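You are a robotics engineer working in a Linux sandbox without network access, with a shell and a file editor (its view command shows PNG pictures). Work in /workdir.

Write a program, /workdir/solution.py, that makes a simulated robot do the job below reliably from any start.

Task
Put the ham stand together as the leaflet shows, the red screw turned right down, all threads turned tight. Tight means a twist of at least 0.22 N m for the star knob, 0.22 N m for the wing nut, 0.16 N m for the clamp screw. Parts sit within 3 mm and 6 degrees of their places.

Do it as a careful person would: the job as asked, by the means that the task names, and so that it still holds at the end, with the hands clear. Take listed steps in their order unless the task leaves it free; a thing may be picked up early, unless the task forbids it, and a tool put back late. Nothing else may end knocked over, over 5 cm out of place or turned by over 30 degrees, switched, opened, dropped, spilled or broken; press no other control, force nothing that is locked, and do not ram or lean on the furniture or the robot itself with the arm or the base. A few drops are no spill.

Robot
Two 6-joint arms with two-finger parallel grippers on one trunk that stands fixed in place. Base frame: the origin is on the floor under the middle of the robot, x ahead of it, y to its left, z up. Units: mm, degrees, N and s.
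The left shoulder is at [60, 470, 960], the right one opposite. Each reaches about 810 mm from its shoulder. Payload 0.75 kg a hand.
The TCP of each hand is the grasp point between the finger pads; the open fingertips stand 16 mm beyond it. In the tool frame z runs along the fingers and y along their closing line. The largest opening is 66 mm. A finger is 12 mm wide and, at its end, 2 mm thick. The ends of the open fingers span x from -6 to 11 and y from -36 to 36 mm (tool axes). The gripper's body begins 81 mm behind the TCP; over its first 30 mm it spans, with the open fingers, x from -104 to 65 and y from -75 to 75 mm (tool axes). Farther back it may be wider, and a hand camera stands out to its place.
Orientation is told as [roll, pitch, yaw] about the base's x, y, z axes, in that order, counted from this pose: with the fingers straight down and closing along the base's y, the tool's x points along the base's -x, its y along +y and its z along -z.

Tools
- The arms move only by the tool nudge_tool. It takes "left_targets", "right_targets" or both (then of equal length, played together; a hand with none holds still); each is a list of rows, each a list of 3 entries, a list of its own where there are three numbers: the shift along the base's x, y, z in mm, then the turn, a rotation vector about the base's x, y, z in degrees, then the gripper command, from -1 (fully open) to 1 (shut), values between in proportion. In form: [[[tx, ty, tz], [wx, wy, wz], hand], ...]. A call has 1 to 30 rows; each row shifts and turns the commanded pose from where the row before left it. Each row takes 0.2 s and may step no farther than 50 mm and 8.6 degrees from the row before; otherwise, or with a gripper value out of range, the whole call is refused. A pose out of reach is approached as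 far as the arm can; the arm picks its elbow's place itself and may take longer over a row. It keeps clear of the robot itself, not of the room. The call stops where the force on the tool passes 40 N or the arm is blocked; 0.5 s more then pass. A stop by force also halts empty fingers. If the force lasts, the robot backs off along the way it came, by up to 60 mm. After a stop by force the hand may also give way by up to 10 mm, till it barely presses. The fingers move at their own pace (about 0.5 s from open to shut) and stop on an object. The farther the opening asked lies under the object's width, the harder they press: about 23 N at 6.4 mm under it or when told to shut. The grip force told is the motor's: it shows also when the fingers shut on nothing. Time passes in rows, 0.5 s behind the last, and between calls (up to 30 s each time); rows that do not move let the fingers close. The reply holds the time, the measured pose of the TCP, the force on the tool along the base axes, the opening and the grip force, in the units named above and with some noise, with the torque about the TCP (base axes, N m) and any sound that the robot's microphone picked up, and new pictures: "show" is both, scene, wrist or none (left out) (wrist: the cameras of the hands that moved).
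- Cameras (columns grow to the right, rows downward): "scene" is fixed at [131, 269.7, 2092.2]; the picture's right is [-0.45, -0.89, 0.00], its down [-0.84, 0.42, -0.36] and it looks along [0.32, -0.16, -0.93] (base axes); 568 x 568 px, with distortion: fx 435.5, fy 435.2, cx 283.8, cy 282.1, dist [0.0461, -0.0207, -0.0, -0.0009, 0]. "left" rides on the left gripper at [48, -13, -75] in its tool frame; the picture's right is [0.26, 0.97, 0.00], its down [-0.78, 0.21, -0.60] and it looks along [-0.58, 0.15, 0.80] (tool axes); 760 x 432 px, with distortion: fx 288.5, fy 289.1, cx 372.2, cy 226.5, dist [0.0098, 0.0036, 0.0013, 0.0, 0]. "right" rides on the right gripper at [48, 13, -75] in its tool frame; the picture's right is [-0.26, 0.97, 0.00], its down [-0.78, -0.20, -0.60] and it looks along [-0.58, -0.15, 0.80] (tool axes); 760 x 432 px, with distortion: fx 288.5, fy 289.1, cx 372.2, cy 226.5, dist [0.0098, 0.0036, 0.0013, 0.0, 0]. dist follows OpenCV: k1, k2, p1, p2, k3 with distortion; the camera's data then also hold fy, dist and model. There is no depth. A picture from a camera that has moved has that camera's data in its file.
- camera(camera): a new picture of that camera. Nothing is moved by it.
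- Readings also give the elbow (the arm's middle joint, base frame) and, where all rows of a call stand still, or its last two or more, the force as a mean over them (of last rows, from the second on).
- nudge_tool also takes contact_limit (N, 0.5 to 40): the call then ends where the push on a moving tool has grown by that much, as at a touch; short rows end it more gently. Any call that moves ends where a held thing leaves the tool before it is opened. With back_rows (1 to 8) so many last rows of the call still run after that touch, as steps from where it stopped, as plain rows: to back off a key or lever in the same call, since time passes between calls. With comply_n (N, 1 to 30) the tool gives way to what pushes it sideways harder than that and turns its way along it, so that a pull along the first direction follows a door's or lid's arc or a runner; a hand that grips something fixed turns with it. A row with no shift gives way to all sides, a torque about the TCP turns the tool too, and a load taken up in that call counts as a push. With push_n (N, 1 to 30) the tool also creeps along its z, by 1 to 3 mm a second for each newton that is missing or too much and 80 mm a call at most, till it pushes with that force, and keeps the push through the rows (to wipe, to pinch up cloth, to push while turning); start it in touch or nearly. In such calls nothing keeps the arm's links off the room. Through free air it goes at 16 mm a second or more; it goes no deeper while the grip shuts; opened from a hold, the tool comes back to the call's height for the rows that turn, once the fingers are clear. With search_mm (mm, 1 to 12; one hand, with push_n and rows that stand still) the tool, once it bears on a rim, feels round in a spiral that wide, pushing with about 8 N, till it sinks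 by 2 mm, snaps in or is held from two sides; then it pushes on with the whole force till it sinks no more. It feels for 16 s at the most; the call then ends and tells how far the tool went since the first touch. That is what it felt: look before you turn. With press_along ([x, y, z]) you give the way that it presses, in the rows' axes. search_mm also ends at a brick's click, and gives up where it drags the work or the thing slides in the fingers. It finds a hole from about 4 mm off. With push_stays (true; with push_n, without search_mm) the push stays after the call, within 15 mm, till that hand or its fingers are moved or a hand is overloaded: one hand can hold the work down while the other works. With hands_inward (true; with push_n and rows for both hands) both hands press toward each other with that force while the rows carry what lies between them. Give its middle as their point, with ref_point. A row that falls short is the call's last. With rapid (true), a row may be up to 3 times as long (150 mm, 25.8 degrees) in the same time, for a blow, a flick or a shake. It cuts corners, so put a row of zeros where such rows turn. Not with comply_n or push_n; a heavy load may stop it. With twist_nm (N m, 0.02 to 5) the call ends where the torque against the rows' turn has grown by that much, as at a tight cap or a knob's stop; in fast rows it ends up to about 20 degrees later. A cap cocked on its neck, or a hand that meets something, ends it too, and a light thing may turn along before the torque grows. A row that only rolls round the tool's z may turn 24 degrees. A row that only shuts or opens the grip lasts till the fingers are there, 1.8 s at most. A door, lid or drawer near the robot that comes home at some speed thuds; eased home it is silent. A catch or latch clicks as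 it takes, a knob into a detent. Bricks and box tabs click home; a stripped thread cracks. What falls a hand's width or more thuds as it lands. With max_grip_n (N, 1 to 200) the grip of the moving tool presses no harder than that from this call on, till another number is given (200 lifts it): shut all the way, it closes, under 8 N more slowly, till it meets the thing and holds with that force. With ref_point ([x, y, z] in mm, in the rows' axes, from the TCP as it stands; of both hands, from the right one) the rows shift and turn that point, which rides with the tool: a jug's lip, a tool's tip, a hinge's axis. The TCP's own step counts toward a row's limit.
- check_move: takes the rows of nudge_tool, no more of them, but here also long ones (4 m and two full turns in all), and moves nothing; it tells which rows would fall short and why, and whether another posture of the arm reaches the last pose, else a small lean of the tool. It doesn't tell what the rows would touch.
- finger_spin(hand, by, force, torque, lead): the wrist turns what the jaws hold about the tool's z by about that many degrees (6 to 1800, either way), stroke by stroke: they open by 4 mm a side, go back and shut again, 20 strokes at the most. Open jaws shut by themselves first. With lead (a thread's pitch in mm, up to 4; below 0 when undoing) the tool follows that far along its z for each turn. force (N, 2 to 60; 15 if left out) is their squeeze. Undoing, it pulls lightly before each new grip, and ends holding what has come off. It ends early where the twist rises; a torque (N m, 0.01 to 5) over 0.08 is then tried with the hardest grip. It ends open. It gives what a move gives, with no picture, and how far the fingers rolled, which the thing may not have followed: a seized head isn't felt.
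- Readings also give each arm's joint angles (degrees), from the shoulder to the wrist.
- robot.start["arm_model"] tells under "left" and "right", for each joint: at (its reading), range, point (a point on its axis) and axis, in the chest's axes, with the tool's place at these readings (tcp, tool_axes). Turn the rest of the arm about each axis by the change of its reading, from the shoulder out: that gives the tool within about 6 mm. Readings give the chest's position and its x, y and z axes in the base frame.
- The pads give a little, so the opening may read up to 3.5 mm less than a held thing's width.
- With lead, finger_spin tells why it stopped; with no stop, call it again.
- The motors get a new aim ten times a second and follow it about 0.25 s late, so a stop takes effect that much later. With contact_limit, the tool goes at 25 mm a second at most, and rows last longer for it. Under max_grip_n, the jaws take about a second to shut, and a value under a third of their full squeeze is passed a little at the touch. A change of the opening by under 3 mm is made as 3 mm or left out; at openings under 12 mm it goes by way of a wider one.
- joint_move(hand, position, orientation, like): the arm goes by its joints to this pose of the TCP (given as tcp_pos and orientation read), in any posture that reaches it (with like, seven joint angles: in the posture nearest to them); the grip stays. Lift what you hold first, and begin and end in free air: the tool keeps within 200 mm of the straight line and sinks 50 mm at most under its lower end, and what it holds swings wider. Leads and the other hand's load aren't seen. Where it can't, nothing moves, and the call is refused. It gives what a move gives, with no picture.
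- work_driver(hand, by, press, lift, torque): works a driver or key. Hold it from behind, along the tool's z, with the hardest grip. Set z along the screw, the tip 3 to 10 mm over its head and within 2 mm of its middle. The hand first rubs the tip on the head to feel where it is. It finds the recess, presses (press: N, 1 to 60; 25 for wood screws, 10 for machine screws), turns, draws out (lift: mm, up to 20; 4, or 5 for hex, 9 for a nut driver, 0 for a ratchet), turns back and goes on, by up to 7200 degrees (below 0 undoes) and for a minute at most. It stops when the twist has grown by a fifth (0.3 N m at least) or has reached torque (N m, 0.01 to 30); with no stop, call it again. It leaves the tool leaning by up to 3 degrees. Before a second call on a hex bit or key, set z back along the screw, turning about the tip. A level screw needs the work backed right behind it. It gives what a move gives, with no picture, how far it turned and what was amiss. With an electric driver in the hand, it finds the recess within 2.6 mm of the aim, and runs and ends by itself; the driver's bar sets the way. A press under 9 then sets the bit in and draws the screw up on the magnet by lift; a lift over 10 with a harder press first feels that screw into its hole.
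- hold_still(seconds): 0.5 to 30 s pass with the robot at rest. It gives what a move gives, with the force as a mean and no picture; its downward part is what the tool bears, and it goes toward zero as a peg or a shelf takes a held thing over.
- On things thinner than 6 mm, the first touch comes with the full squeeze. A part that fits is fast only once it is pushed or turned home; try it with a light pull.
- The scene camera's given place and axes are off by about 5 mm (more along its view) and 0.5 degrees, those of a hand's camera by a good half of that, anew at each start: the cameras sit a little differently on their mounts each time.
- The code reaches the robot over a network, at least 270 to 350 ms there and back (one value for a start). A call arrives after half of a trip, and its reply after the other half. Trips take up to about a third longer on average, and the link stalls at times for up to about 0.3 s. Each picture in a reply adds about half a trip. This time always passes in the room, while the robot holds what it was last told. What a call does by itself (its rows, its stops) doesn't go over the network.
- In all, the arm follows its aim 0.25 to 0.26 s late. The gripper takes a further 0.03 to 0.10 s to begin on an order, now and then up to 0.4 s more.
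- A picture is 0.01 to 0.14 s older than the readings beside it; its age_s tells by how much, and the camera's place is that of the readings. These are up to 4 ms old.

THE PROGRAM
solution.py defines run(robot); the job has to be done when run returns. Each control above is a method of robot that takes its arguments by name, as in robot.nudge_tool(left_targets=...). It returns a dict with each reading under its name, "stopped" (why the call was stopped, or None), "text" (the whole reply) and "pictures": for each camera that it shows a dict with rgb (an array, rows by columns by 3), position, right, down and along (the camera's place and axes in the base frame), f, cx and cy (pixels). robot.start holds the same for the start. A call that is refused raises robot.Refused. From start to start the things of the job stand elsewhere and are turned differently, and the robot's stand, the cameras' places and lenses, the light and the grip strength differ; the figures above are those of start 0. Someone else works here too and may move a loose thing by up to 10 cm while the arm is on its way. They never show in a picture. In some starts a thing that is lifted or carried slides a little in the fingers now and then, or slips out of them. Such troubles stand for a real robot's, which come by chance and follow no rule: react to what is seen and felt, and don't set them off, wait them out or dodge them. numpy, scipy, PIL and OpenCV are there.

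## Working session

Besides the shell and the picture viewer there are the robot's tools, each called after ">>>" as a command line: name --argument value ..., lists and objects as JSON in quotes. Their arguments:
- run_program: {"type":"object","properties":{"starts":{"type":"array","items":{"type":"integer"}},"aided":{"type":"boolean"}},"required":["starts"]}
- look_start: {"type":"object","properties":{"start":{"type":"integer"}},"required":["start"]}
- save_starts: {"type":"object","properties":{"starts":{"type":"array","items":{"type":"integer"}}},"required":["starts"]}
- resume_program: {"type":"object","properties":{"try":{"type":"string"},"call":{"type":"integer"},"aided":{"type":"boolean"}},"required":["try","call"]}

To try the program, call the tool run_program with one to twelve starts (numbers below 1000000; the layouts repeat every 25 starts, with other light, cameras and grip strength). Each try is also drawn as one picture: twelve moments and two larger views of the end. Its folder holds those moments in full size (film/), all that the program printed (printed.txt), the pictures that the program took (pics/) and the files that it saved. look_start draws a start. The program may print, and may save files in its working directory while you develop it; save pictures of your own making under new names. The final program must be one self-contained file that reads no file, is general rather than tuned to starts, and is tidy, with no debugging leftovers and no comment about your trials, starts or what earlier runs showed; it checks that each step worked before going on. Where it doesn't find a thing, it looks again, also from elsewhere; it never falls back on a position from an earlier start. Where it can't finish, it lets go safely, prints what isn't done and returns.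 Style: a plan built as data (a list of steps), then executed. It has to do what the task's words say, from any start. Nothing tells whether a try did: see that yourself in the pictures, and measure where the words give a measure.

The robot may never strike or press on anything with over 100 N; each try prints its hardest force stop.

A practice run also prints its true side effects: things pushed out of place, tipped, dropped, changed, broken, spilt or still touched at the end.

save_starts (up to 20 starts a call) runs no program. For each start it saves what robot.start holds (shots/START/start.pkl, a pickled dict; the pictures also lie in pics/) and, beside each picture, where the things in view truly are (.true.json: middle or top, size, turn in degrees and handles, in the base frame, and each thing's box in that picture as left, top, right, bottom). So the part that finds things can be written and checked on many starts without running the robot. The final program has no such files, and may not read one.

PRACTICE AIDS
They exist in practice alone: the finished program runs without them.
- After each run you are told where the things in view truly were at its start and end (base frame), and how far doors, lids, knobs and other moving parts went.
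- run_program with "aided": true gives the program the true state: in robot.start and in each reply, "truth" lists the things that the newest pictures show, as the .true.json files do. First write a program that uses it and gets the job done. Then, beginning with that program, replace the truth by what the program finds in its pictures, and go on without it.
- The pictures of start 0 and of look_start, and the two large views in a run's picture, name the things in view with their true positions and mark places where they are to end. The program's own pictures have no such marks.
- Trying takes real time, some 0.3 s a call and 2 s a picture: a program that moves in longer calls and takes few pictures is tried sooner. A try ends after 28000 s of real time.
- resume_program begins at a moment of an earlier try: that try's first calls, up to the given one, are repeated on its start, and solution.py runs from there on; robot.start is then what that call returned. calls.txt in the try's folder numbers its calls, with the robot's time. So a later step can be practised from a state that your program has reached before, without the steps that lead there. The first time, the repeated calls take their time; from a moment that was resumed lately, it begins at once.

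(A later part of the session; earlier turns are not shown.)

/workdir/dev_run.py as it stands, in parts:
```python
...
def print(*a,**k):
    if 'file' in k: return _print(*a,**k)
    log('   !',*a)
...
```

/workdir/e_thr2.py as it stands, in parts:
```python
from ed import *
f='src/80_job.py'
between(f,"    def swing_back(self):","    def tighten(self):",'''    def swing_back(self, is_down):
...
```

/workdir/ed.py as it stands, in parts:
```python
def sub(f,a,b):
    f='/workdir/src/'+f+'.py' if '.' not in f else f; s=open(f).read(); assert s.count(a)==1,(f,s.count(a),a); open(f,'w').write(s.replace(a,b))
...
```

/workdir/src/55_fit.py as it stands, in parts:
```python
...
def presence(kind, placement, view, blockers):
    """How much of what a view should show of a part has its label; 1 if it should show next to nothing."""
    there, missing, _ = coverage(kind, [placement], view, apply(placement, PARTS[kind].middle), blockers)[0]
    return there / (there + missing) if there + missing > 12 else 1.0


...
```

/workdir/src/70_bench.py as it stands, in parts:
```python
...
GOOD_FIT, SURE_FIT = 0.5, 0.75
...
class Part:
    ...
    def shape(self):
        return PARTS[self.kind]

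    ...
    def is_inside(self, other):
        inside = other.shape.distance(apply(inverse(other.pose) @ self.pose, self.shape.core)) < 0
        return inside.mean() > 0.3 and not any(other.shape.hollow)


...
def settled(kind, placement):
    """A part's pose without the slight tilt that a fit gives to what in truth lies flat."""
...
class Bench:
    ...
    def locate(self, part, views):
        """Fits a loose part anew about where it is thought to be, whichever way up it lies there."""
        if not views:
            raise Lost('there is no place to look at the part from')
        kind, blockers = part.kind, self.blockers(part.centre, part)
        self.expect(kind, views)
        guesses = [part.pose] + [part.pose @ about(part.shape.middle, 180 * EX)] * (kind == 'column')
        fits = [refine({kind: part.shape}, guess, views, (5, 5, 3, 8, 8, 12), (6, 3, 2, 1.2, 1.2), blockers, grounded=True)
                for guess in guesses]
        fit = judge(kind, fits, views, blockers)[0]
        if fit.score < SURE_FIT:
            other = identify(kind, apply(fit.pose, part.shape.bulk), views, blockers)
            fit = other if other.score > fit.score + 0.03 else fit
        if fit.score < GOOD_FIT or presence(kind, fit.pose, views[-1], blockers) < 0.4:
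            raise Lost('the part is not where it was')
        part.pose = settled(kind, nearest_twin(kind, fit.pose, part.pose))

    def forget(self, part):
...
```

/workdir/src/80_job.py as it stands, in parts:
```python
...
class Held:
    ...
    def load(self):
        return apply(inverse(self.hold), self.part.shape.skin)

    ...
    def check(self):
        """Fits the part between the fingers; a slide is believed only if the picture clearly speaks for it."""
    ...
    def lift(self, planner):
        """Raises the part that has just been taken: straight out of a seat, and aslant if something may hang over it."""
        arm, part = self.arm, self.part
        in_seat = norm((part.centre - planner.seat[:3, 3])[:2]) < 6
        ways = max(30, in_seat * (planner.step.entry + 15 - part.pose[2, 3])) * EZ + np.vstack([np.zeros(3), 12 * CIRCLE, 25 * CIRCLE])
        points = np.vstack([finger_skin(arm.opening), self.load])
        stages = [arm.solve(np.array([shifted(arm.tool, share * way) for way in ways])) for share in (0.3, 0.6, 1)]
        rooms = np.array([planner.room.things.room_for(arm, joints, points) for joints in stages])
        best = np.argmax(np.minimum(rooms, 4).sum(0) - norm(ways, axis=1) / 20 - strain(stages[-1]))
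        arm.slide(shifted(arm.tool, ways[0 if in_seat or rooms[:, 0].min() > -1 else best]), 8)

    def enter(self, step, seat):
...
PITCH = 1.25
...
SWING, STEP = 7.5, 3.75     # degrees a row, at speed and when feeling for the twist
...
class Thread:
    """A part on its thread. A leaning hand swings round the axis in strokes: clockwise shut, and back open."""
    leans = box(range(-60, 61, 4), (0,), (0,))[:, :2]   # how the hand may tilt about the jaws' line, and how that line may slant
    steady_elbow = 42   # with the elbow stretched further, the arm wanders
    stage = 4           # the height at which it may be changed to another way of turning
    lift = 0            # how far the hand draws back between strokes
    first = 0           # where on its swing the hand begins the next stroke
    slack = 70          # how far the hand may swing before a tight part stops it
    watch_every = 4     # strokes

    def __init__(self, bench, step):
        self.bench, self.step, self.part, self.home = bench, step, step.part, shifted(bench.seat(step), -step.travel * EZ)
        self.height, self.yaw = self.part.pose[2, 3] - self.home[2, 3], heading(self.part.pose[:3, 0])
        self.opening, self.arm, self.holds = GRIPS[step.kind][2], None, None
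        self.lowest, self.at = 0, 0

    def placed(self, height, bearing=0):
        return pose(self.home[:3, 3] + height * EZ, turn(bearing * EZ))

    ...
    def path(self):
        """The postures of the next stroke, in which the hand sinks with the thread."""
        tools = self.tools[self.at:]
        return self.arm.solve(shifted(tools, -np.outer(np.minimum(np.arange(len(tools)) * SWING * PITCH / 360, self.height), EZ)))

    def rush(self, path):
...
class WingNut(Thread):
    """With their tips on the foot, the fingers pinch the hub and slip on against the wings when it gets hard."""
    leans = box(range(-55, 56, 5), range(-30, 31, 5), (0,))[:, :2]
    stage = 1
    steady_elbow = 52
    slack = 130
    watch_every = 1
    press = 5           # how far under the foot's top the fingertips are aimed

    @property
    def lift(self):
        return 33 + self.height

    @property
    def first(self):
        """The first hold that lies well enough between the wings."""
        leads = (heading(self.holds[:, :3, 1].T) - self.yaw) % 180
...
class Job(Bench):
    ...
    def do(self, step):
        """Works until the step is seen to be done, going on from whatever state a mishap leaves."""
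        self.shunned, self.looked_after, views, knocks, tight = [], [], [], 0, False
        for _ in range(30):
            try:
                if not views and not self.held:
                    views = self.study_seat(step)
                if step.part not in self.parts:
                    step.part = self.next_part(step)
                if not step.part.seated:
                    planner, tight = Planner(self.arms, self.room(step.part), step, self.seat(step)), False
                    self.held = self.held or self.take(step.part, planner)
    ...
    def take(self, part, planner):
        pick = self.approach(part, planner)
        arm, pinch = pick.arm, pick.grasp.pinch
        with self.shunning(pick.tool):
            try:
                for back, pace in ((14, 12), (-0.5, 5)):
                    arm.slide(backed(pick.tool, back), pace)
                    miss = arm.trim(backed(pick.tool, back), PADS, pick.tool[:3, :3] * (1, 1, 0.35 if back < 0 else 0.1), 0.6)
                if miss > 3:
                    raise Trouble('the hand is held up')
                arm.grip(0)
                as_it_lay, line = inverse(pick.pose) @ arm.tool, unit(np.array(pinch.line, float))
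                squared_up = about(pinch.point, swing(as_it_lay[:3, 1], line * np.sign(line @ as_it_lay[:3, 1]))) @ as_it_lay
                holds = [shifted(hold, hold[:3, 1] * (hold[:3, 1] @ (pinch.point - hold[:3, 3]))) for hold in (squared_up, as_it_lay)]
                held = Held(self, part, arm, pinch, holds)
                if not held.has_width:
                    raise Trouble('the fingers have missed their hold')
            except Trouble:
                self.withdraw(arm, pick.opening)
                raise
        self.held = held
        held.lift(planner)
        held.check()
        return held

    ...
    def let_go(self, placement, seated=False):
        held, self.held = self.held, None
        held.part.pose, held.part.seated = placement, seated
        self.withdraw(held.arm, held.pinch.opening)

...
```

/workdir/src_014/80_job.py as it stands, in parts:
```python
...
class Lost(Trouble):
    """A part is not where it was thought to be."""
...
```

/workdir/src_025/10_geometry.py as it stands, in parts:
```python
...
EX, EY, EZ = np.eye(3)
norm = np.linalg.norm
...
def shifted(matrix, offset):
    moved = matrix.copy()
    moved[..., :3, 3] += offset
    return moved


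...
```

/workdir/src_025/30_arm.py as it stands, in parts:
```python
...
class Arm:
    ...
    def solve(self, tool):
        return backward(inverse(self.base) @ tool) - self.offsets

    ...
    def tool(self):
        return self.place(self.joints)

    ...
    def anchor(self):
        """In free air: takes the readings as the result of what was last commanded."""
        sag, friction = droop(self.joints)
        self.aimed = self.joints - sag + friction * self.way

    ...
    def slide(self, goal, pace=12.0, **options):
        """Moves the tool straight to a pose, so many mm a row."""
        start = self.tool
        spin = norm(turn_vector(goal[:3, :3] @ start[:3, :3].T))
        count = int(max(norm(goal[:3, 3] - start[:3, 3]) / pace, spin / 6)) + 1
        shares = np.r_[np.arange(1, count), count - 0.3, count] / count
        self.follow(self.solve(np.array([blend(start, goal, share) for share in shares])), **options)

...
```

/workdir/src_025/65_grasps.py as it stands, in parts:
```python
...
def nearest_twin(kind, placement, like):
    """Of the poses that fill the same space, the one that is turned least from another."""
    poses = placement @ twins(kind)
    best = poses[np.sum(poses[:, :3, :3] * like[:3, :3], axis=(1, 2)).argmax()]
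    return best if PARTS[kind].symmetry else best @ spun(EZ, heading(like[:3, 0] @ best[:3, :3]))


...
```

```bash
cd /workdir; cat lay.py; cat tthr.py
```

```text
from dev import *
if not os.path.exists('lay.pkl'):
    out={}
    for run in RUNS:
        D,arms,V=loadal(run); P=pickle.load(open(f'runs/{run}/parts1.pkl','rb')); TL=pickle.load(open(f'runs/{run}/leaf2.pkl','rb')); TL=pose(TL[:3,3]*(1,1,0),turn([0,0,turn_vector(TL)[2]]))
        if run.endswith('38'): P.remove([p for p in P if p['kind']=='yoke'][0])
        out[int(run[-2:])%25]=dict(W=D['W'],arms=[{k:v for k,v in a.__dict__.items() if k not in('robot','X')} for a in arms.values()],parts=[(p['kind'],p['pose'],p['truth']['tilt']) for p in P],TL=TL)
    pickle.dump(out,open('lay.pkl','wb'))
LAY=pickle.load(open('lay.pkl','rb'))
def bench_at(l,upto):
    """a Job with the steps before upto done"""
    L=LAY[l]; b=Job.__new__(Job); b.arms=[]
    for d in L['arms']: a=Arm.__new__(Arm); a.__dict__.update(d); b.arms.append(a)
    b.parts=[Part(k,T) for k,T,t in L['parts']]; b.board=np.eye(4); b.scenery=[apply(L['TL'],LEAFLET_STAND)]; b.shunned=[]; b.busy=None
    for st in PLAN[:upto]:
        p=next((p for p in b.parts if p.kind==st.kind and not p.seated),None)
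        if p is None: p=Part(st.kind,st.seat); b.parts.append(p)
        p.pose,p.seated=st.home,True; st.part=p
    return b
from lay import *
for l in (range(25) if sys.argv[1]=='all' else eval('[%s]'%sys.argv[1])):
    out=[]; t=time.time()
    for k,hs in ((1,[7.5]),(2,[7.5]),(15,[6.5]),(16,[6.5]),(17,[7.5])):
        if len(sys.argv)>2 and str(k) not in sys.argv[2].split(','): continue
        b=bench_at(l,k+1); st=PLAN[k]; st.part.pose=st.seat; T=(WingNut if k<3 else Thread)(b,st)
        try:
            s=''
            while T.height>0:
                T.plan(); tl=angle(T.holds[:,:3,2],-EZ); sl=abs(90-angle(T.holds[:,:3,1],EZ))
                s+=' %s t%.0f-%.0f s%.0f/%.0f/%.0f e%.0f:%d(%.0f)>%d'%(T.arm.side[0],tl.min(),tl.max(),sl[0],sl.max(),sl[-1],T.arm.solve(T.tools)[:,2].min(),SWING*(len(T.holds)-1),T.room().risk(T.arm,T.level(T.lowest)@T.holds,T.opening).max(),T.lowest); T.height=T.lowest*.99
            out.append(s)
        except Trouble as e: out.append('NONE')
    print(l,LAY[l]['W'][:2].astype(int),' |'.join(out),'%.0fs'%(time.time()-t),flush=True)
```

```bash
cd /workdir && for r in runs/025_start*; do echo == $r; grep -h "FAILED\|  ! " $r/log.txt | cut -c1-150 | grep -v "afar" | head -14; tail -1 $r/log.txt; done
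```

```text
== runs/025_start132
[124 312]    ! cradle foot on the studs: a nut beside it seems to have been moved
[262 592]    ! far wing nut: the stand has slid
[293 653]    ! far wing nut: the stand has slid
[305 675]    ! far wing nut: there is no room to turn it
[389 870]    ! far wing nut: the stand has slid
[401 892]    ! far wing nut: there is no room to turn it
[406 903]    ! far wing nut: there is no room to turn it
[411 914]    ! far wing nut: there is no room to turn it
[420 932]    ! far wing nut: there is no room to turn it
[425 942]    ! far wing nut: there is no room to turn it
[430 952]    ! far wing nut: there is no room to turn it
[435 962]    ! far wing nut: there is no room to turn it
[440 973]    ! far wing nut: there is no room to turn it
[445 983]    ! far wing nut: there is no room to turn it
[1653 3584] CHECKPOINT next [] cpu 371 mem 430
== runs/025_start138
[266 595]    ! far wing nut: a nut beside it seems to have been moved
[467 1052]    ! near wing nut: there is no way to take hold of the part
[476 1084]    ! near wing nut: there is no way to take hold of the part
[494 1135]    ! near wing nut: the views of the part do not agree
[501 1152]    ! near wing nut: there is no way to take hold of the part
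[909 1962] CHECKPOINT next [] cpu 158 mem 410
== runs/025_start140
[1105 2446] FAILED GiveUp('the part is nowhere to be seen')  ['run', 'do', 'next_part']
[1124 2495]    ! stopped in row 5 (right hand): the held thing left the tool; the commanded pose is now the measured one {} slide take
[1124 2495]    ! cradle in its foot: stopped in row 5 (right hand): the held thing left the tool; the commanded pose is now the measured one
[1126 2496]    ! cradle in its foot: the part has slipped out of the fingers
[1322 2892]    ! far steady pin: the part is not where it was
[1343 2943]    ! far steady pin: the part is not where it was
[1454 3145]    ! far steady pin: the part is not where it was
[1608 3520]    ! far steady pin: the part is not where it was
[1672 3666] FAILED GiveUp('DEV time cap')  ['run', 'do', 'next_part', 'search', 'spot', 'looks_at', 'look_at', 'look', 'f']
[1883 4182]    ! near steady pin: the part is not where it was
[2039 4577] FAILED GiveUp('DEV time cap')  ['run', 'do', 'next_part', 'search', 'spot', 'looks_at', 'look_at', 'look', 'f']
[2041 4585] CHECKPOINT next [] cpu 421 mem 458
== runs/025_start141
[105 235]    ! stopped in row 4 (right hand): the held thing left the tool; the commanded pose is now the measured one {} travel go
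[105 235]    ! cradle foot on the studs: stopped in row 4 (right hand): the held thing left the tool; the commanded pose is now the measured one
[107 236]    ! cradle foot on the studs: the part has slipped out of the fingers
[130 279]    ! cradle foot on the studs: a pin beside it seems to have been moved
[605 1253]    ! None {'heard': 'thud, thud'} travel go
[618 1276]    ! cradle in its foot: the part is not where it was
[823 1710]    ! cradle in its foot: a dish beside it seems to have been moved
[833 1736]    ! cradle in its foot: a pin beside it seems to have been moved
[991 2050] FAILED GiveUp('the part is nowhere to be seen')  ['run', 'do', 'next_part']
[1007 2089]    ! far steady pin: a screw beside it seems to have been moved
[1063 2185]    ! stopped in row 5 (right hand): the held thing left the tool; the commanded pose is now the measured one {} slide take
[1063 2185]    ! near steady pin: stopped in row 5 (right hand): the held thing left the tool; the commanded pose is now the measured one
[1065 2186]    ! near steady pin: the part has slipped out of the fingers
[1189 2405]    ! near steady pin: the part is not where it was
[1399 2878] CHECKPOINT next [] cpu 210 mem 439
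== runs/025_start146
[234 508]    ! far wing nut: it is not to be seen on its thread
[288 639]    ! far wing nut: it is not to be seen on its thread
[664 1410]    ! drip dish in the recess: the fingers have missed their hold
[682 1435]    ! drip dish in the recess: the fingers have missed their hold
[705 1477]    ! stopped in row 14 (right hand): the held thing left the tool; the commanded pose is now the measured one {} travel go
[705 1477]    ! drip dish in the recess: stopped in row 14 (right hand): the held thing left the tool; the commanded pose is now the measured one
[709 1484]    ! drip dish in the recess: the part has slipped out of the fingers
[907 1854] CHECKPOINT next [] cpu 107 mem 380
== runs/025_start147
[153 337]    ! far wing nut: the part is not where it was
[1023 2058]    ! near steady pin: the part is not where it was
[1062 2173]    ! near steady pin: there is no way to take hold of the part
[1083 2252]    ! near steady pin: the part is not where it was
[1187 2454] CHECKPOINT next [] cpu 147 mem 404
```

```bash
cd /workdir && cat > q.py <<'E'
import pickle,glob,numpy as np
for f in sorted(glob.glob('runs/02[356]_*/rec.pkl')):
    R=pickle.load(open(f,'rb')); L={l[0]:l for l in R['log']}; out=[]
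    for s in R['shots']:
        if s['tag'].startswith('check<take'):
            n=s['n']-1; h=s['side']
            if n not in L or n-1 not in L or L[n][1]!='nudge_tool' or L[n-1][1]!='nudge_tool': continue
            if len(L[n][2][h+'_targets'])<3: n-=1
            out.append('%.0f'%(L[n][3][h+'_tcp_pos'][2]-L[n-1][3][h+'_tcp_pos'][2]))
    print(f[5:17],' '.join(out))
E
python q.py
```

```text
023_start10/ 17 29 29 30 28 30 30 31 37 34 31 24 29
023_start13/ 28 30 26 25 30 28 26 25 26 28 28 25 26
023_start17/ 31 27 27 27 29 30 28 27 27 27 29 28 26
023_start18/ 27 28 29 28 29 27 29 28 26 26
023_start20/ 26 28 30 29 30 28 28 29 24 29
023_start21/ 28 29 28 28 28 29 24 27 30 26 26 33
023_start22/ 20 31 30 29 27 29 28 27 29 23 28 29 23 25 25
023_start3/r 30 26 31 31 26 30 28 28 28 28 30 27
025_start132 22 30 28 25 30 29 25 25 24
025_start138 27 29 31 29 32 24 30 28 27 25
025_start140 26 32 29 29 33 30 26 28 26
025_start141 25 26 29 31 31 31 30 26 26 26
025_start146 28 28 28 29 28 35 25 25 27 29 27 27
025_start147 24 29 28 30 29 24 28 27 26 25 29
026_start215 21 28 32 30 28 28 31 28 28 30 29 28 28 29 31 25 27 28 26 33 31 30 25
026_start216 27 29 30 29 29 29 28 27 27 24 28 26 30 28 28 27 28 26 29 28 28 28 30 24 10 28 28 25 26 27 24
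```

```bash
cd /workdir && cp -r src src_026 && cat > t.py <<'E'
from ed import *
J='src/80_job.py'; B='src/70_bench.py'
sub(J,'''        """The postures of the next stroke, in which the hand sinks with the thread."""
        tools = self.tools[self.at:]
        return self.arm.solve(shifted(tools, -np.outer(np.minimum(np.arange(len(tools)) * SWING * PITCH / 360, self.height), EZ)))
''','''        """The postures of the next stroke: the hand sinks with the thread, and bears down until that must have bitten."""
        tools = self.tools[self.at:]
        sinking = np.minimum(np.arange(len(tools)) * SWING * PITCH / 360, self.height)
        if self.height > self.step.travel - 1.5:
            sinking += self.press + np.clip(tools[0, 2, 3] - self.arm.tool[2, 3], 0, 4)
        return self.arm.solve(shifted(tools, -np.outer(sinking, EZ)))
''')
sub(J,'''    watch_every = 4     # strokes
''','''    watch_every = 4     # strokes
    press = 4           # how much too low the hand is aimed to bear down
''')
sub(J,'''    press = 5           # how far under the foot's top the fingertips are aimed
''','''    press = 5
''')
sub(J,'''        arm.slide(shifted(arm.tool, ways[0 if in_seat or rooms[:, 0].min() > -1 else best]), 8)
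''','''        start, goal = arm.tool, shifted(arm.tool, ways[0 if in_seat or rooms[:, 0].min() > -1 else best])
        arm.slide(goal, 8, free=False)
        if arm.tool[2, 3] < goal[2, 3] - 16:
            arm.slide(start, 8, free=False)
            self.bench.let_go(part.pose)
            raise Lost('the part is stuck fast')
        arm.anchor()
''')
sub(J,'''        self.held = held
        held.lift(planner)
        held.check()
''','''            self.held = held
            held.lift(planner)
        held.check()
''')
sub(J,"for _ in range(30):","for _ in range(24):")
sub(B,'''        if fit.score < GOOD_FIT or presence(kind, fit.pose, views[-1], blockers) < 0.4:
            raise Lost('the part is not where it was')
        part.pose = settled(kind, nearest_twin(kind, fit.pose, part.pose))
''','''        found = Part(kind, settled(kind, nearest_twin(kind, fit.pose, part.pose)))
        is_other = (norm(found.centre - part.centre) > 25 + part.shape.radius / 2
                    or any(found.is_inside(other) for other in self.parts if other.seated))
        if fit.score < GOOD_FIT or presence(kind, fit.pose, views[-1], blockers) < 0.4 or is_other:
            raise Lost('the part is not where it was')
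        part.pose = found.pose
''')
E
python t.py && python export.py net7.pkl.ema 0.1 && cat src/38_net.py | head -70; cat src/40_camera.py
```

```text
207071 179655


# ---------------------------------------------------------------------------------------------
# A small U-net tells for each 2 x 2 pixels what they show, and whether it is the mouth of a hole.
# ---------------------------------------------------------------------------------------------
LABELS = ['nothing', *PARTS, 'board', 'post', 'leaflet', 'hole']
LOOK_ALIKES = [('pin', 'post', 'dish', 'cradle', 'nut', 'sleeve'), ('foot', 'bar', 'knob')]     # bright steel; black plastic


@cache
def network():
    """Its layers as (kernel, bias). Each stored filter serves four times, a quarter turn further each time."""
    stream, arrays, layers = io.BytesIO(lzma.decompress(base64.b85decode(''.join(WEIGHTS.split())))), [], []
    while header := stream.read(20):
        *sizes, scale = np.frombuffer(header, np.float32)
        arrays.append(scale * np.frombuffer(stream.read(int(np.prod(sizes))), np.int8).reshape(np.array(sizes, int)))
    for kernel, bias in zip(arrays[::2], arrays[1::2]):
        if bias.size == len(LABELS):
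            layers.append((np.tile(kernel, (4, 1)), bias[0]))
        else:
            turned = [np.rot90(np.roll(kernel, k * kernel.shape[2] // 4 * bool(layers), 2), k) for k in range(4)]
            layers.append((np.concatenate(turned, 3), np.tile(bias[0], 4)))
    return layers


def segment(rgb, masked):
    """For each label a picture of half the size: its chance, from 0 to 255."""
    layers = iter(network())

    def convolve(x, stride=1):
        kernel, bias = next(layers)
        margin, (height, width, _) = (len(kernel) - stride) // 2, x.shape
        wide, total = np.pad(x, ((margin, margin), (margin, margin), (0, 0))), 0
        for i, j in np.ndindex(kernel.shape[:2]):
            total += wide[i:i + height:stride, j:j + width:stride] @ kernel[i, j]
        return total + bias

    def block(x):
        return x + convolve(np.maximum(convolve(x / np.sqrt(np.mean(x * x, 2, keepdims=True) + 0.1)), 0))

    def doubled(x):
        return cv2.resize(x, None, fx=2, fy=2)

    rows, columns = masked.shape
    colours = np.log((rgb + 12.0) / 100) @ [(0.55, 4, -2.5), (0.55, -4, -2.5), (0.55, 0, 5)]
    x = np.tile(np.float32([0, 0, 0, 1]), (rows + -rows % 32, columns + -columns % 32, 1))
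    x[:rows, :columns] = np.dstack([colours * (masked == 0)[..., None], masked])
    x, skips, scores = np.maximum(convolve(x, 2), 0), [], 0
    for _ in range(4):
        skips.append(x)
        x = block(convolve(np.max([x[::2, ::2], x[::2, 1::2], x[1::2, ::2], x[1::2, 1::2]], axis=0)))
    x = block(x)
    for depth in (3, 2, 1, 0):
        x = block(skips[depth] + doubled(convolve(x)))
        if depth < 3:
            scores = convolve(x) + (doubled(scores) if depth < 2 else 0)
    scores = np.moveaxis(scores[:rows // 2, :columns // 2], 2, 0)
    chances = np.concatenate([softmax(scores[:-1], axis=0), expit(scores[-1:])])
    return dict(zip(LABELS, np.ascontiguousarray(chances * 255 + 0.5).astype(np.uint8)))


# ---------------------------------------------------------------------------------------------
# Pictures, and the calibration of an arm from the pictures of its own camera.
# ---------------------------------------------------------------------------------------------
def picture_pose(picture):
    left, _, right = np.linalg.svd(np.c_[picture['right'], picture['down'], picture['along']])
    return pose(picture['position'], left @ right)


class View:
    """A picture from a hand's camera, with the arm's joint angles and the opening of its fingers."""

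    def __init__(self, picture, arm, joints, opening):
        self.rgb, self.arm, self.joints, self.opening = picture['rgb'], arm, joints, opening
        self.size = np.array(self.rgb.shape[1::-1])
        self.focus = np.array([picture['f'], picture.get('fy', picture['f'])])
        self.centre = np.array([picture['cx'], picture['cy']])
        self.dist = np.array(picture.get('dist', np.zeros(5)), float)
        self.pose = arm.place(joints) @ arm.mount

    def local(self, points):
        return (points - self.pose[:3, 3]) @ self.pose[:3, :3]

    def pixels(self, local):
        flat = np.clip(local[..., :2] / np.maximum(local[..., 2:], 1.0), -30, 30)
        k1, k2, p1, p2, k3 = self.dist
        near = np.clip(flat, -1.6, 1.6)
        r = np.minimum(np.sum(flat ** 2, -1, keepdims=True), 2.6)
        bent = flat * (1 + r * (k1 + r * (k2 + r * k3))) + 2 * near * (near @ (p2, p1))[..., None] + r * (p2, p1)
        return bent * self.focus + self.centre

    def project(self, points):
        return self.pixels(self.local(points))

    def flat(self, pixels):
        """Where pixels lie on the plane at depth one."""
        matrix = np.array([[self.focus[0], 0, self.centre[0]], [0, self.focus[1], self.centre[1]], [0, 0, 1]])
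        return cv2.undistortPoints(np.array(pixels, float).reshape(-1, 1, 2), matrix, self.dist).reshape(-1, 2)

    def rays(self, pixels):
        flat = self.flat(pixels)
        return unit(np.c_[flat, np.ones(len(flat))] @ self.pose[:3, :3].T)

    @cached_property
    def covered(self):
        return self.blind(1.0)

    @cached_property
    def clear(self):
        """The pixels that lie well away from the fingers and the picture's edge."""
        return cv2.erode(1 - self.covered, np.ones((5, 5), np.uint8), borderValue=0)

    @cached_property
    def first_labels(self):
        return segment(self.rgb, self.covered)

    @cached_property
    def labels(self):
        return dict(self.first_labels)

    def expect(self, kind, known):
        """Counts for a kind what has the label of a look-alike where none of the known shapes of that sort stands."""
        total = self.first_labels[kind].astype(int)
        for other in [other for group in LOOK_ALIKES if kind in group for other in group if other != kind]:
            unexplained = self.first_labels[other].copy()
            for piece in [apply(place, piece) for shape, place in known if shape is PARTS.get(other, POSTS) for piece in shape.pieces]:
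                if self.local(piece)[:, 2].max() > 10:
                    cv2.fillConvexPoly(unexplained, self.silhouette(self.local(piece), 3.5) // 2, 0)
            total += unexplained
        self.labels[kind] = np.uint8(np.minimum(total, 255))

    def is_clear(self, pixels):
        column, row = np.moveaxis(np.clip(pixels + 0.5, 0, self.size - 1).astype(int), -1, 0)
        return self.clear[row, column] > 0

    def shows(self, points):
        local = self.local(points)
        return (local[..., 2] > 20) & self.is_clear(self.pixels(local))

    def chance(self, label, pixels):
        """How likely it is that a grid of pixels shows this."""
        return cv2.remap(self.labels[label], np.float32((pixels - 0.5) / 2), None, cv2.INTER_LINEAR) / 255

    def border(self, label, pixels, normals, is_rim, reach):
        """How many pixels along its normal the label's border lies from each pixel, and how much that counts."""
        steps = np.outer(reach, np.linspace(-1.5, 1.5, 31))
        lines = pixels[:, None] + normals[:, None] * steps[..., None]
        inside = np.where(is_rim[:, None], self.chance('hole', lines), self.chance(label, lines)) - 0.5
        before, after = inside[:, :-1], inside[:, 1:]
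        places = steps[:, :-1] + 0.1 * reach[:, None] * before / np.maximum(before - after, 1e-6)
        places[(before <= 0) | (after > 0) | ~self.is_clear(lines[:, 1:])] = np.inf
        offset = places[np.arange(len(places)), abs(places).argmin(1)]
        found = offset < np.inf
        return np.where(found, offset, 2 * reach * np.sign(inside[:, 15])), np.where(found, 1.0, 0.2)

    @cached_property
    def soft(self):
        return cv2.GaussianBlur(np.uint8(np.sqrt(self.rgb * 255.0)), (0, 0), 0.7)

    def edge(self, label, pixels, normals, is_rim, reach):
        """The same for the clearest edge in the picture itself, whatever its label."""
        steps = np.outer(reach, np.linspace(-2, 2, 33))

        def colours(across, along):
            lines = (pixels + along * normals[:, ::-1] * (1, -1))[:, None] + normals[:, None] * (steps + across)[..., None]
            return np.float32(cv2.remap(self.soft, np.float32(lines), None, cv2.INTER_LINEAR))

        contrast = norm(np.mean([colours(0.8, along) - colours(-0.8, along) for along in (-3, -1.5, 0, 1.5, 3)], axis=0), axis=-1)
        peaks = (contrast >= np.roll(contrast, 1, 1)) & (contrast >= np.roll(contrast, -1, 1)) & (abs(steps) < 1.8 * reach[:, None])
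        clarity = peaks * contrast ** 2 / (contrast ** 2 + 3 * np.median(contrast, axis=1, keepdims=True) ** 2 + 36)
        best = np.arange(len(steps)), (clarity * np.exp(-0.5 * (steps / reach[:, None]) ** 2)).argmax(1)
        return steps[best], clarity[best]

    def silhouette(self, local, margin):
        """The polygon of pixels round a convex piece in the camera's frame."""
        grown = local[:, None] + margin * box((-1, 1), (-1, 1), (0,))
        return cv2.convexHull(self.pixels(grown.reshape(-1, 3)).round().astype(np.int32))

    def blind(self, margin):
        """The pixels that the hand's own fingers may cover."""
        mask = np.zeros(self.size[::-1], np.uint8)
        for piece in fingers(self.opening):
            cv2.fillConvexPoly(mask, self.silhouette(apply(inverse(self.arm.mount), piece), margin), 1)
        return mask


def feature_tracks(views):
    """Spots that three or more views share: for each sighting its view, its spot and its flat position."""
    sift, found, groups = cv2.SIFT_create(2000, contrastThreshold=0.02), [], {}
    for view in views:
        keys, marks = sift.detectAndCompute(cv2.cvtColor(view.rgb, cv2.COLOR_RGB2GRAY), 1 - view.blind(4.0))
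        found.append((view.flat([np.subtract(key.pt, 0.25) for key in keys]), np.sqrt(marks / marks.sum(1)[:, None])))

    def root(item):
        while groups.setdefault(item, item) != item:
            item = groups[item]
        return item

    for i, j in itertools.combinations(range(len(views)), 2):
        likeness = found[i][1] @ found[j][1].T
        own, other, back = np.arange(len(likeness)), likeness.argmax(1), likeness.argmax(0)
        best = likeness[own, other]
        likeness[own, other] = 0
        sure = (1 - best < 0.64 * (1 - likeness.max(1))) & (back[other] == own)
        if sure.sum() < 20:
            continue
        own, other = own[sure], other[sure]
        _, fits = cv2.findEssentialMat(found[i][0][own], found[j][0][other], np.eye(3), cv2.RANSAC, 0.999, 0.0035)
        if fits is not None and fits.sum() >= 18:
            for a, b in zip(own[fits[:, 0] > 0], other[fits[:, 0] > 0]):
                groups[root((i, a))] = root((j, b))
    tracks = {}
    for item in list(groups):
        tracks.setdefault(root(item), []).append(item)
    tracks = [track for track in tracks.values() if 3 <= len(track) == len({view for view, _ in track})]
    sightings = [(view, spot, found[view][0][key]) for spot, track in enumerate(tracks) for view, key in track]
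    return [np.array(column) for column in zip(*sightings)]


def summed(index, values, count):
    total = np.zeros((count,) + values.shape[1:])
    np.add.at(total, index, values)
    return total


def calibrate(arm, views):
    """Fits the joint offsets and the camera's mount so that the views agree; returns the spots that they share."""
    seen_in, spot, flat = feature_tracks(views)
    count, spots, joints = len(views), spot.max() + 1, np.array([view.joints for view in views])
    spread = np.r_[0.01, [1.5] * 4, 4, [3] * 3, [0.35] * 3, np.tile([0.2] * 3 + [0.04] * 3, count)]
    state = np.zeros(len(spread))

    def cameras(values):
        mount = arm.given_mount @ pose(values[6:9], turn(values[9:12]))
        poses, slack = arm.base @ forward(joints + values[:6]) @ mount, values[12:].reshape(-1, 6)
        poses[:, :3, 3] += slack[:, :3]
        poses[:, :3, :3] = Rotation.from_rotvec(slack[:, 3:], degrees=True).as_matrix() @ poses[:, :3, :3]
        return poses, mount

    for scale in (30, 20, 12, 8, 5, 3, 2, 1.5, 1, 1, 0.7, 0.7, 0.7, 0.7):
        poses = cameras(state)[0]
        origin, axes = poses[seen_in, :3, 3], poses[seen_in, :3, :3]
        if scale > 1:
            ray = unit(np.einsum('nij,nj->ni', axes, np.c_[flat, np.ones(len(flat))]))
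            across = np.eye(3) - ray[:, :, None] * ray[:, None]
            firmness = summed(spot, across, spots) + 1e-9 * np.eye(3)
            points = np.linalg.solve(firmness, summed(spot, across @ origin[..., None], spots))[..., 0]
        offset = points[spot] - origin
        local = np.einsum('nji,nj->ni', axes, offset)
        depth = np.maximum(local[:, 2:], 1)
        sound = (np.linalg.eigvalsh(firmness)[:, 0] > 0.003) & (summed(spot, depth[:, 0] < 30, spots) == 0)
        error = (local[:, :2] / depth - flat) * views[0].focus[0]
        weight = (sound[spot] / (1 + np.sum(error ** 2, 1) / scale ** 2) ** 1.5 / (0.5 * scale) ** 2)[:, None, None]
        by_point = np.concatenate([np.tile(np.eye(2), (len(flat), 1, 1)), (-local[:, :2] / depth)[..., None]], 2)
        by_point = views[0].focus[0] / depth[..., None] * by_point @ np.swapaxes(axes, 1, 2)
        by_camera = np.concatenate([-by_point, np.radians(by_point @ cross_matrix(offset))], 2)
        point_t, camera_t = weight * np.swapaxes(by_point, 1, 2), weight * np.swapaxes(by_camera, 1, 2)
        point_inverse = np.linalg.inv(summed(spot, point_t @ by_point, spots) + 1e-5 * np.eye(3))
        point_pull = summed(spot, point_t @ error[..., None], spots)
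        mixed = np.zeros((spots, count, 6, 3))
        mixed[spot, seen_in] = camera_t @ by_point
        mixed = mixed.reshape(spots, -1, 3)
        reduced = mixed @ point_inverse
        normal = block_diag(*summed(seen_in, camera_t @ by_camera, count)) - np.tensordot(reduced, mixed, ((0, 2), (0, 2)))
        pull = summed(seen_in, camera_t @ error[..., None], count).ravel() - (reduced @ point_pull).sum(0)[:, 0]
        moved = [cameras(state + 0.01 * step)[0] for step in np.eye(12, len(state))]
        chain = np.column_stack([np.c_[(m - poses)[:, :3, 3], turn_vector(m @ np.linalg.inv(poses))].ravel() * 100
                                 for m in moved] + [np.eye(6 * count)])
        step = -np.linalg.solve(chain.T @ normal @ chain + np.diag(spread ** -2), chain.T @ pull + state / spread ** 2)
        state += step
        points -= (point_inverse @ (point_pull + (chain @ step @ mixed)[..., None]))[..., 0]
    poses, arm.mount = cameras(state)
    arm.offsets = state[:6]
    for view, camera in zip(views, poses):
        view.pose = camera
    return points[sound & (summed(spot, norm(error, axis=1) < 1.2, spots) >= 3)]


def level(arm, views, points):
    """Turns and shifts the arm's base so that the counter, on which most of the spots lie, is the plane z = 0."""
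    points = points[(abs(points[:, 2]) < 40) & (abs(points[:, 0] - 50) < 200)]
    terms, rng = np.c_[points[:, :2], np.ones(len(points))], np.random.default_rng(0)
    guesses = [np.linalg.lstsq(terms[some], points[some, 2], rcond=None)[0]
               for some in rng.integers(len(points), size=(400, 3))]
    plane = max(guesses, key=lambda guess: np.sum(abs(terms @ guess - points[:, 2]) < 0.8))
    for scale in (1, 0.7, 0.5, 0.5):
        weight = 1 / (1 + ((terms @ plane - points[:, 2]) / scale) ** 2)
        plane = np.linalg.lstsq(terms * weight[:, None], points[:, 2] * weight, rcond=None)[0]
    rebase(arm, views, pose(rotation=turn(swing(np.r_[-plane[:2], 1], EZ))) @ pose(-plane[2] * EZ))


def rebase(arm, views, motion):
    arm.base = motion @ arm.base
    for view in views:
        view.pose = motion @ view.pose
```

```bash
cd /workdir && diff -r src_026 src | grep -v "^[<>] [^ ]\{100,\}" | head -80; ls -la src/99_weights.py
```

```text
diff -r src_026/70_bench.py src/70_bench.py
208c208,211
<         if fit.score < GOOD_FIT or presence(kind, fit.pose, views[-1], blockers) < 0.4:
---
>         found = Part(kind, settled(kind, nearest_twin(kind, fit.pose, part.pose)))
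>         is_other = (norm(found.centre - part.centre) > 25 + part.shape.radius / 2
>                     or any(found.is_inside(other) for other in self.parts if other.seated))
>         if fit.score < GOOD_FIT or presence(kind, fit.pose, views[-1], blockers) < 0.4 or is_other:
210c213
<         part.pose = settled(kind, nearest_twin(kind, fit.pose, part.pose))
---
>         part.pose = found.pose
diff -r src_026/80_job.py src/80_job.py
93c93,99
<         arm.slide(shifted(arm.tool, ways[0 if in_seat or rooms[:, 0].min() > -1 else best]), 8)
---
>         start, goal = arm.tool, shifted(arm.tool, ways[0 if in_seat or rooms[:, 0].min() > -1 else best])
>         arm.slide(goal, 8, free=False)
>         if arm.tool[2, 3] < goal[2, 3] - 16:
>             arm.slide(start, 8, free=False)
>             self.bench.let_go(part.pose)
>             raise Lost('the part is stuck fast')
>         arm.anchor()
179a186
>     press = 4           # how much too low the hand is aimed to bear down
276c283
<         """The postures of the next stroke, in which the hand sinks with the thread."""
---
>         """The postures of the next stroke: the hand sinks with the thread, and bears down until that must have bitten."""
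278c285,288
<         return self.arm.solve(shifted(tools, -np.outer(np.minimum(np.arange(len(tools)) * SWING * PITCH / 360, self.height), EZ)))
---
>         sinking = np.minimum(np.arange(len(tools)) * SWING * PITCH / 360, self.height)
>         if self.height > self.step.travel - 1.5:
>             sinking += self.press + np.clip(tools[0, 2, 3] - self.arm.tool[2, 3], 0, 4)
>         return self.arm.solve(shifted(tools, -np.outer(sinking, EZ)))
352c362
<     press = 5           # how far under the foot's top the fingertips are aimed
---
>     press = 5
420c430
<         for _ in range(30):
---
>         for _ in range(24):
562,563c572,573
<         self.held = held
<         held.lift(planner)
---
>             self.held = held
>             held.lift(planner)
diff -r src_026/99_weights.py src/99_weights.py
5,1502c5,1502
< d-gbn@B2y`00G?M2;b2Rp?*mwvBYQl0ssI200dcD
---
> vBYQl0ssI200dcD
-rw-r--r-- 1 agent agent 181253 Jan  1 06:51 src/99_weights.py
```

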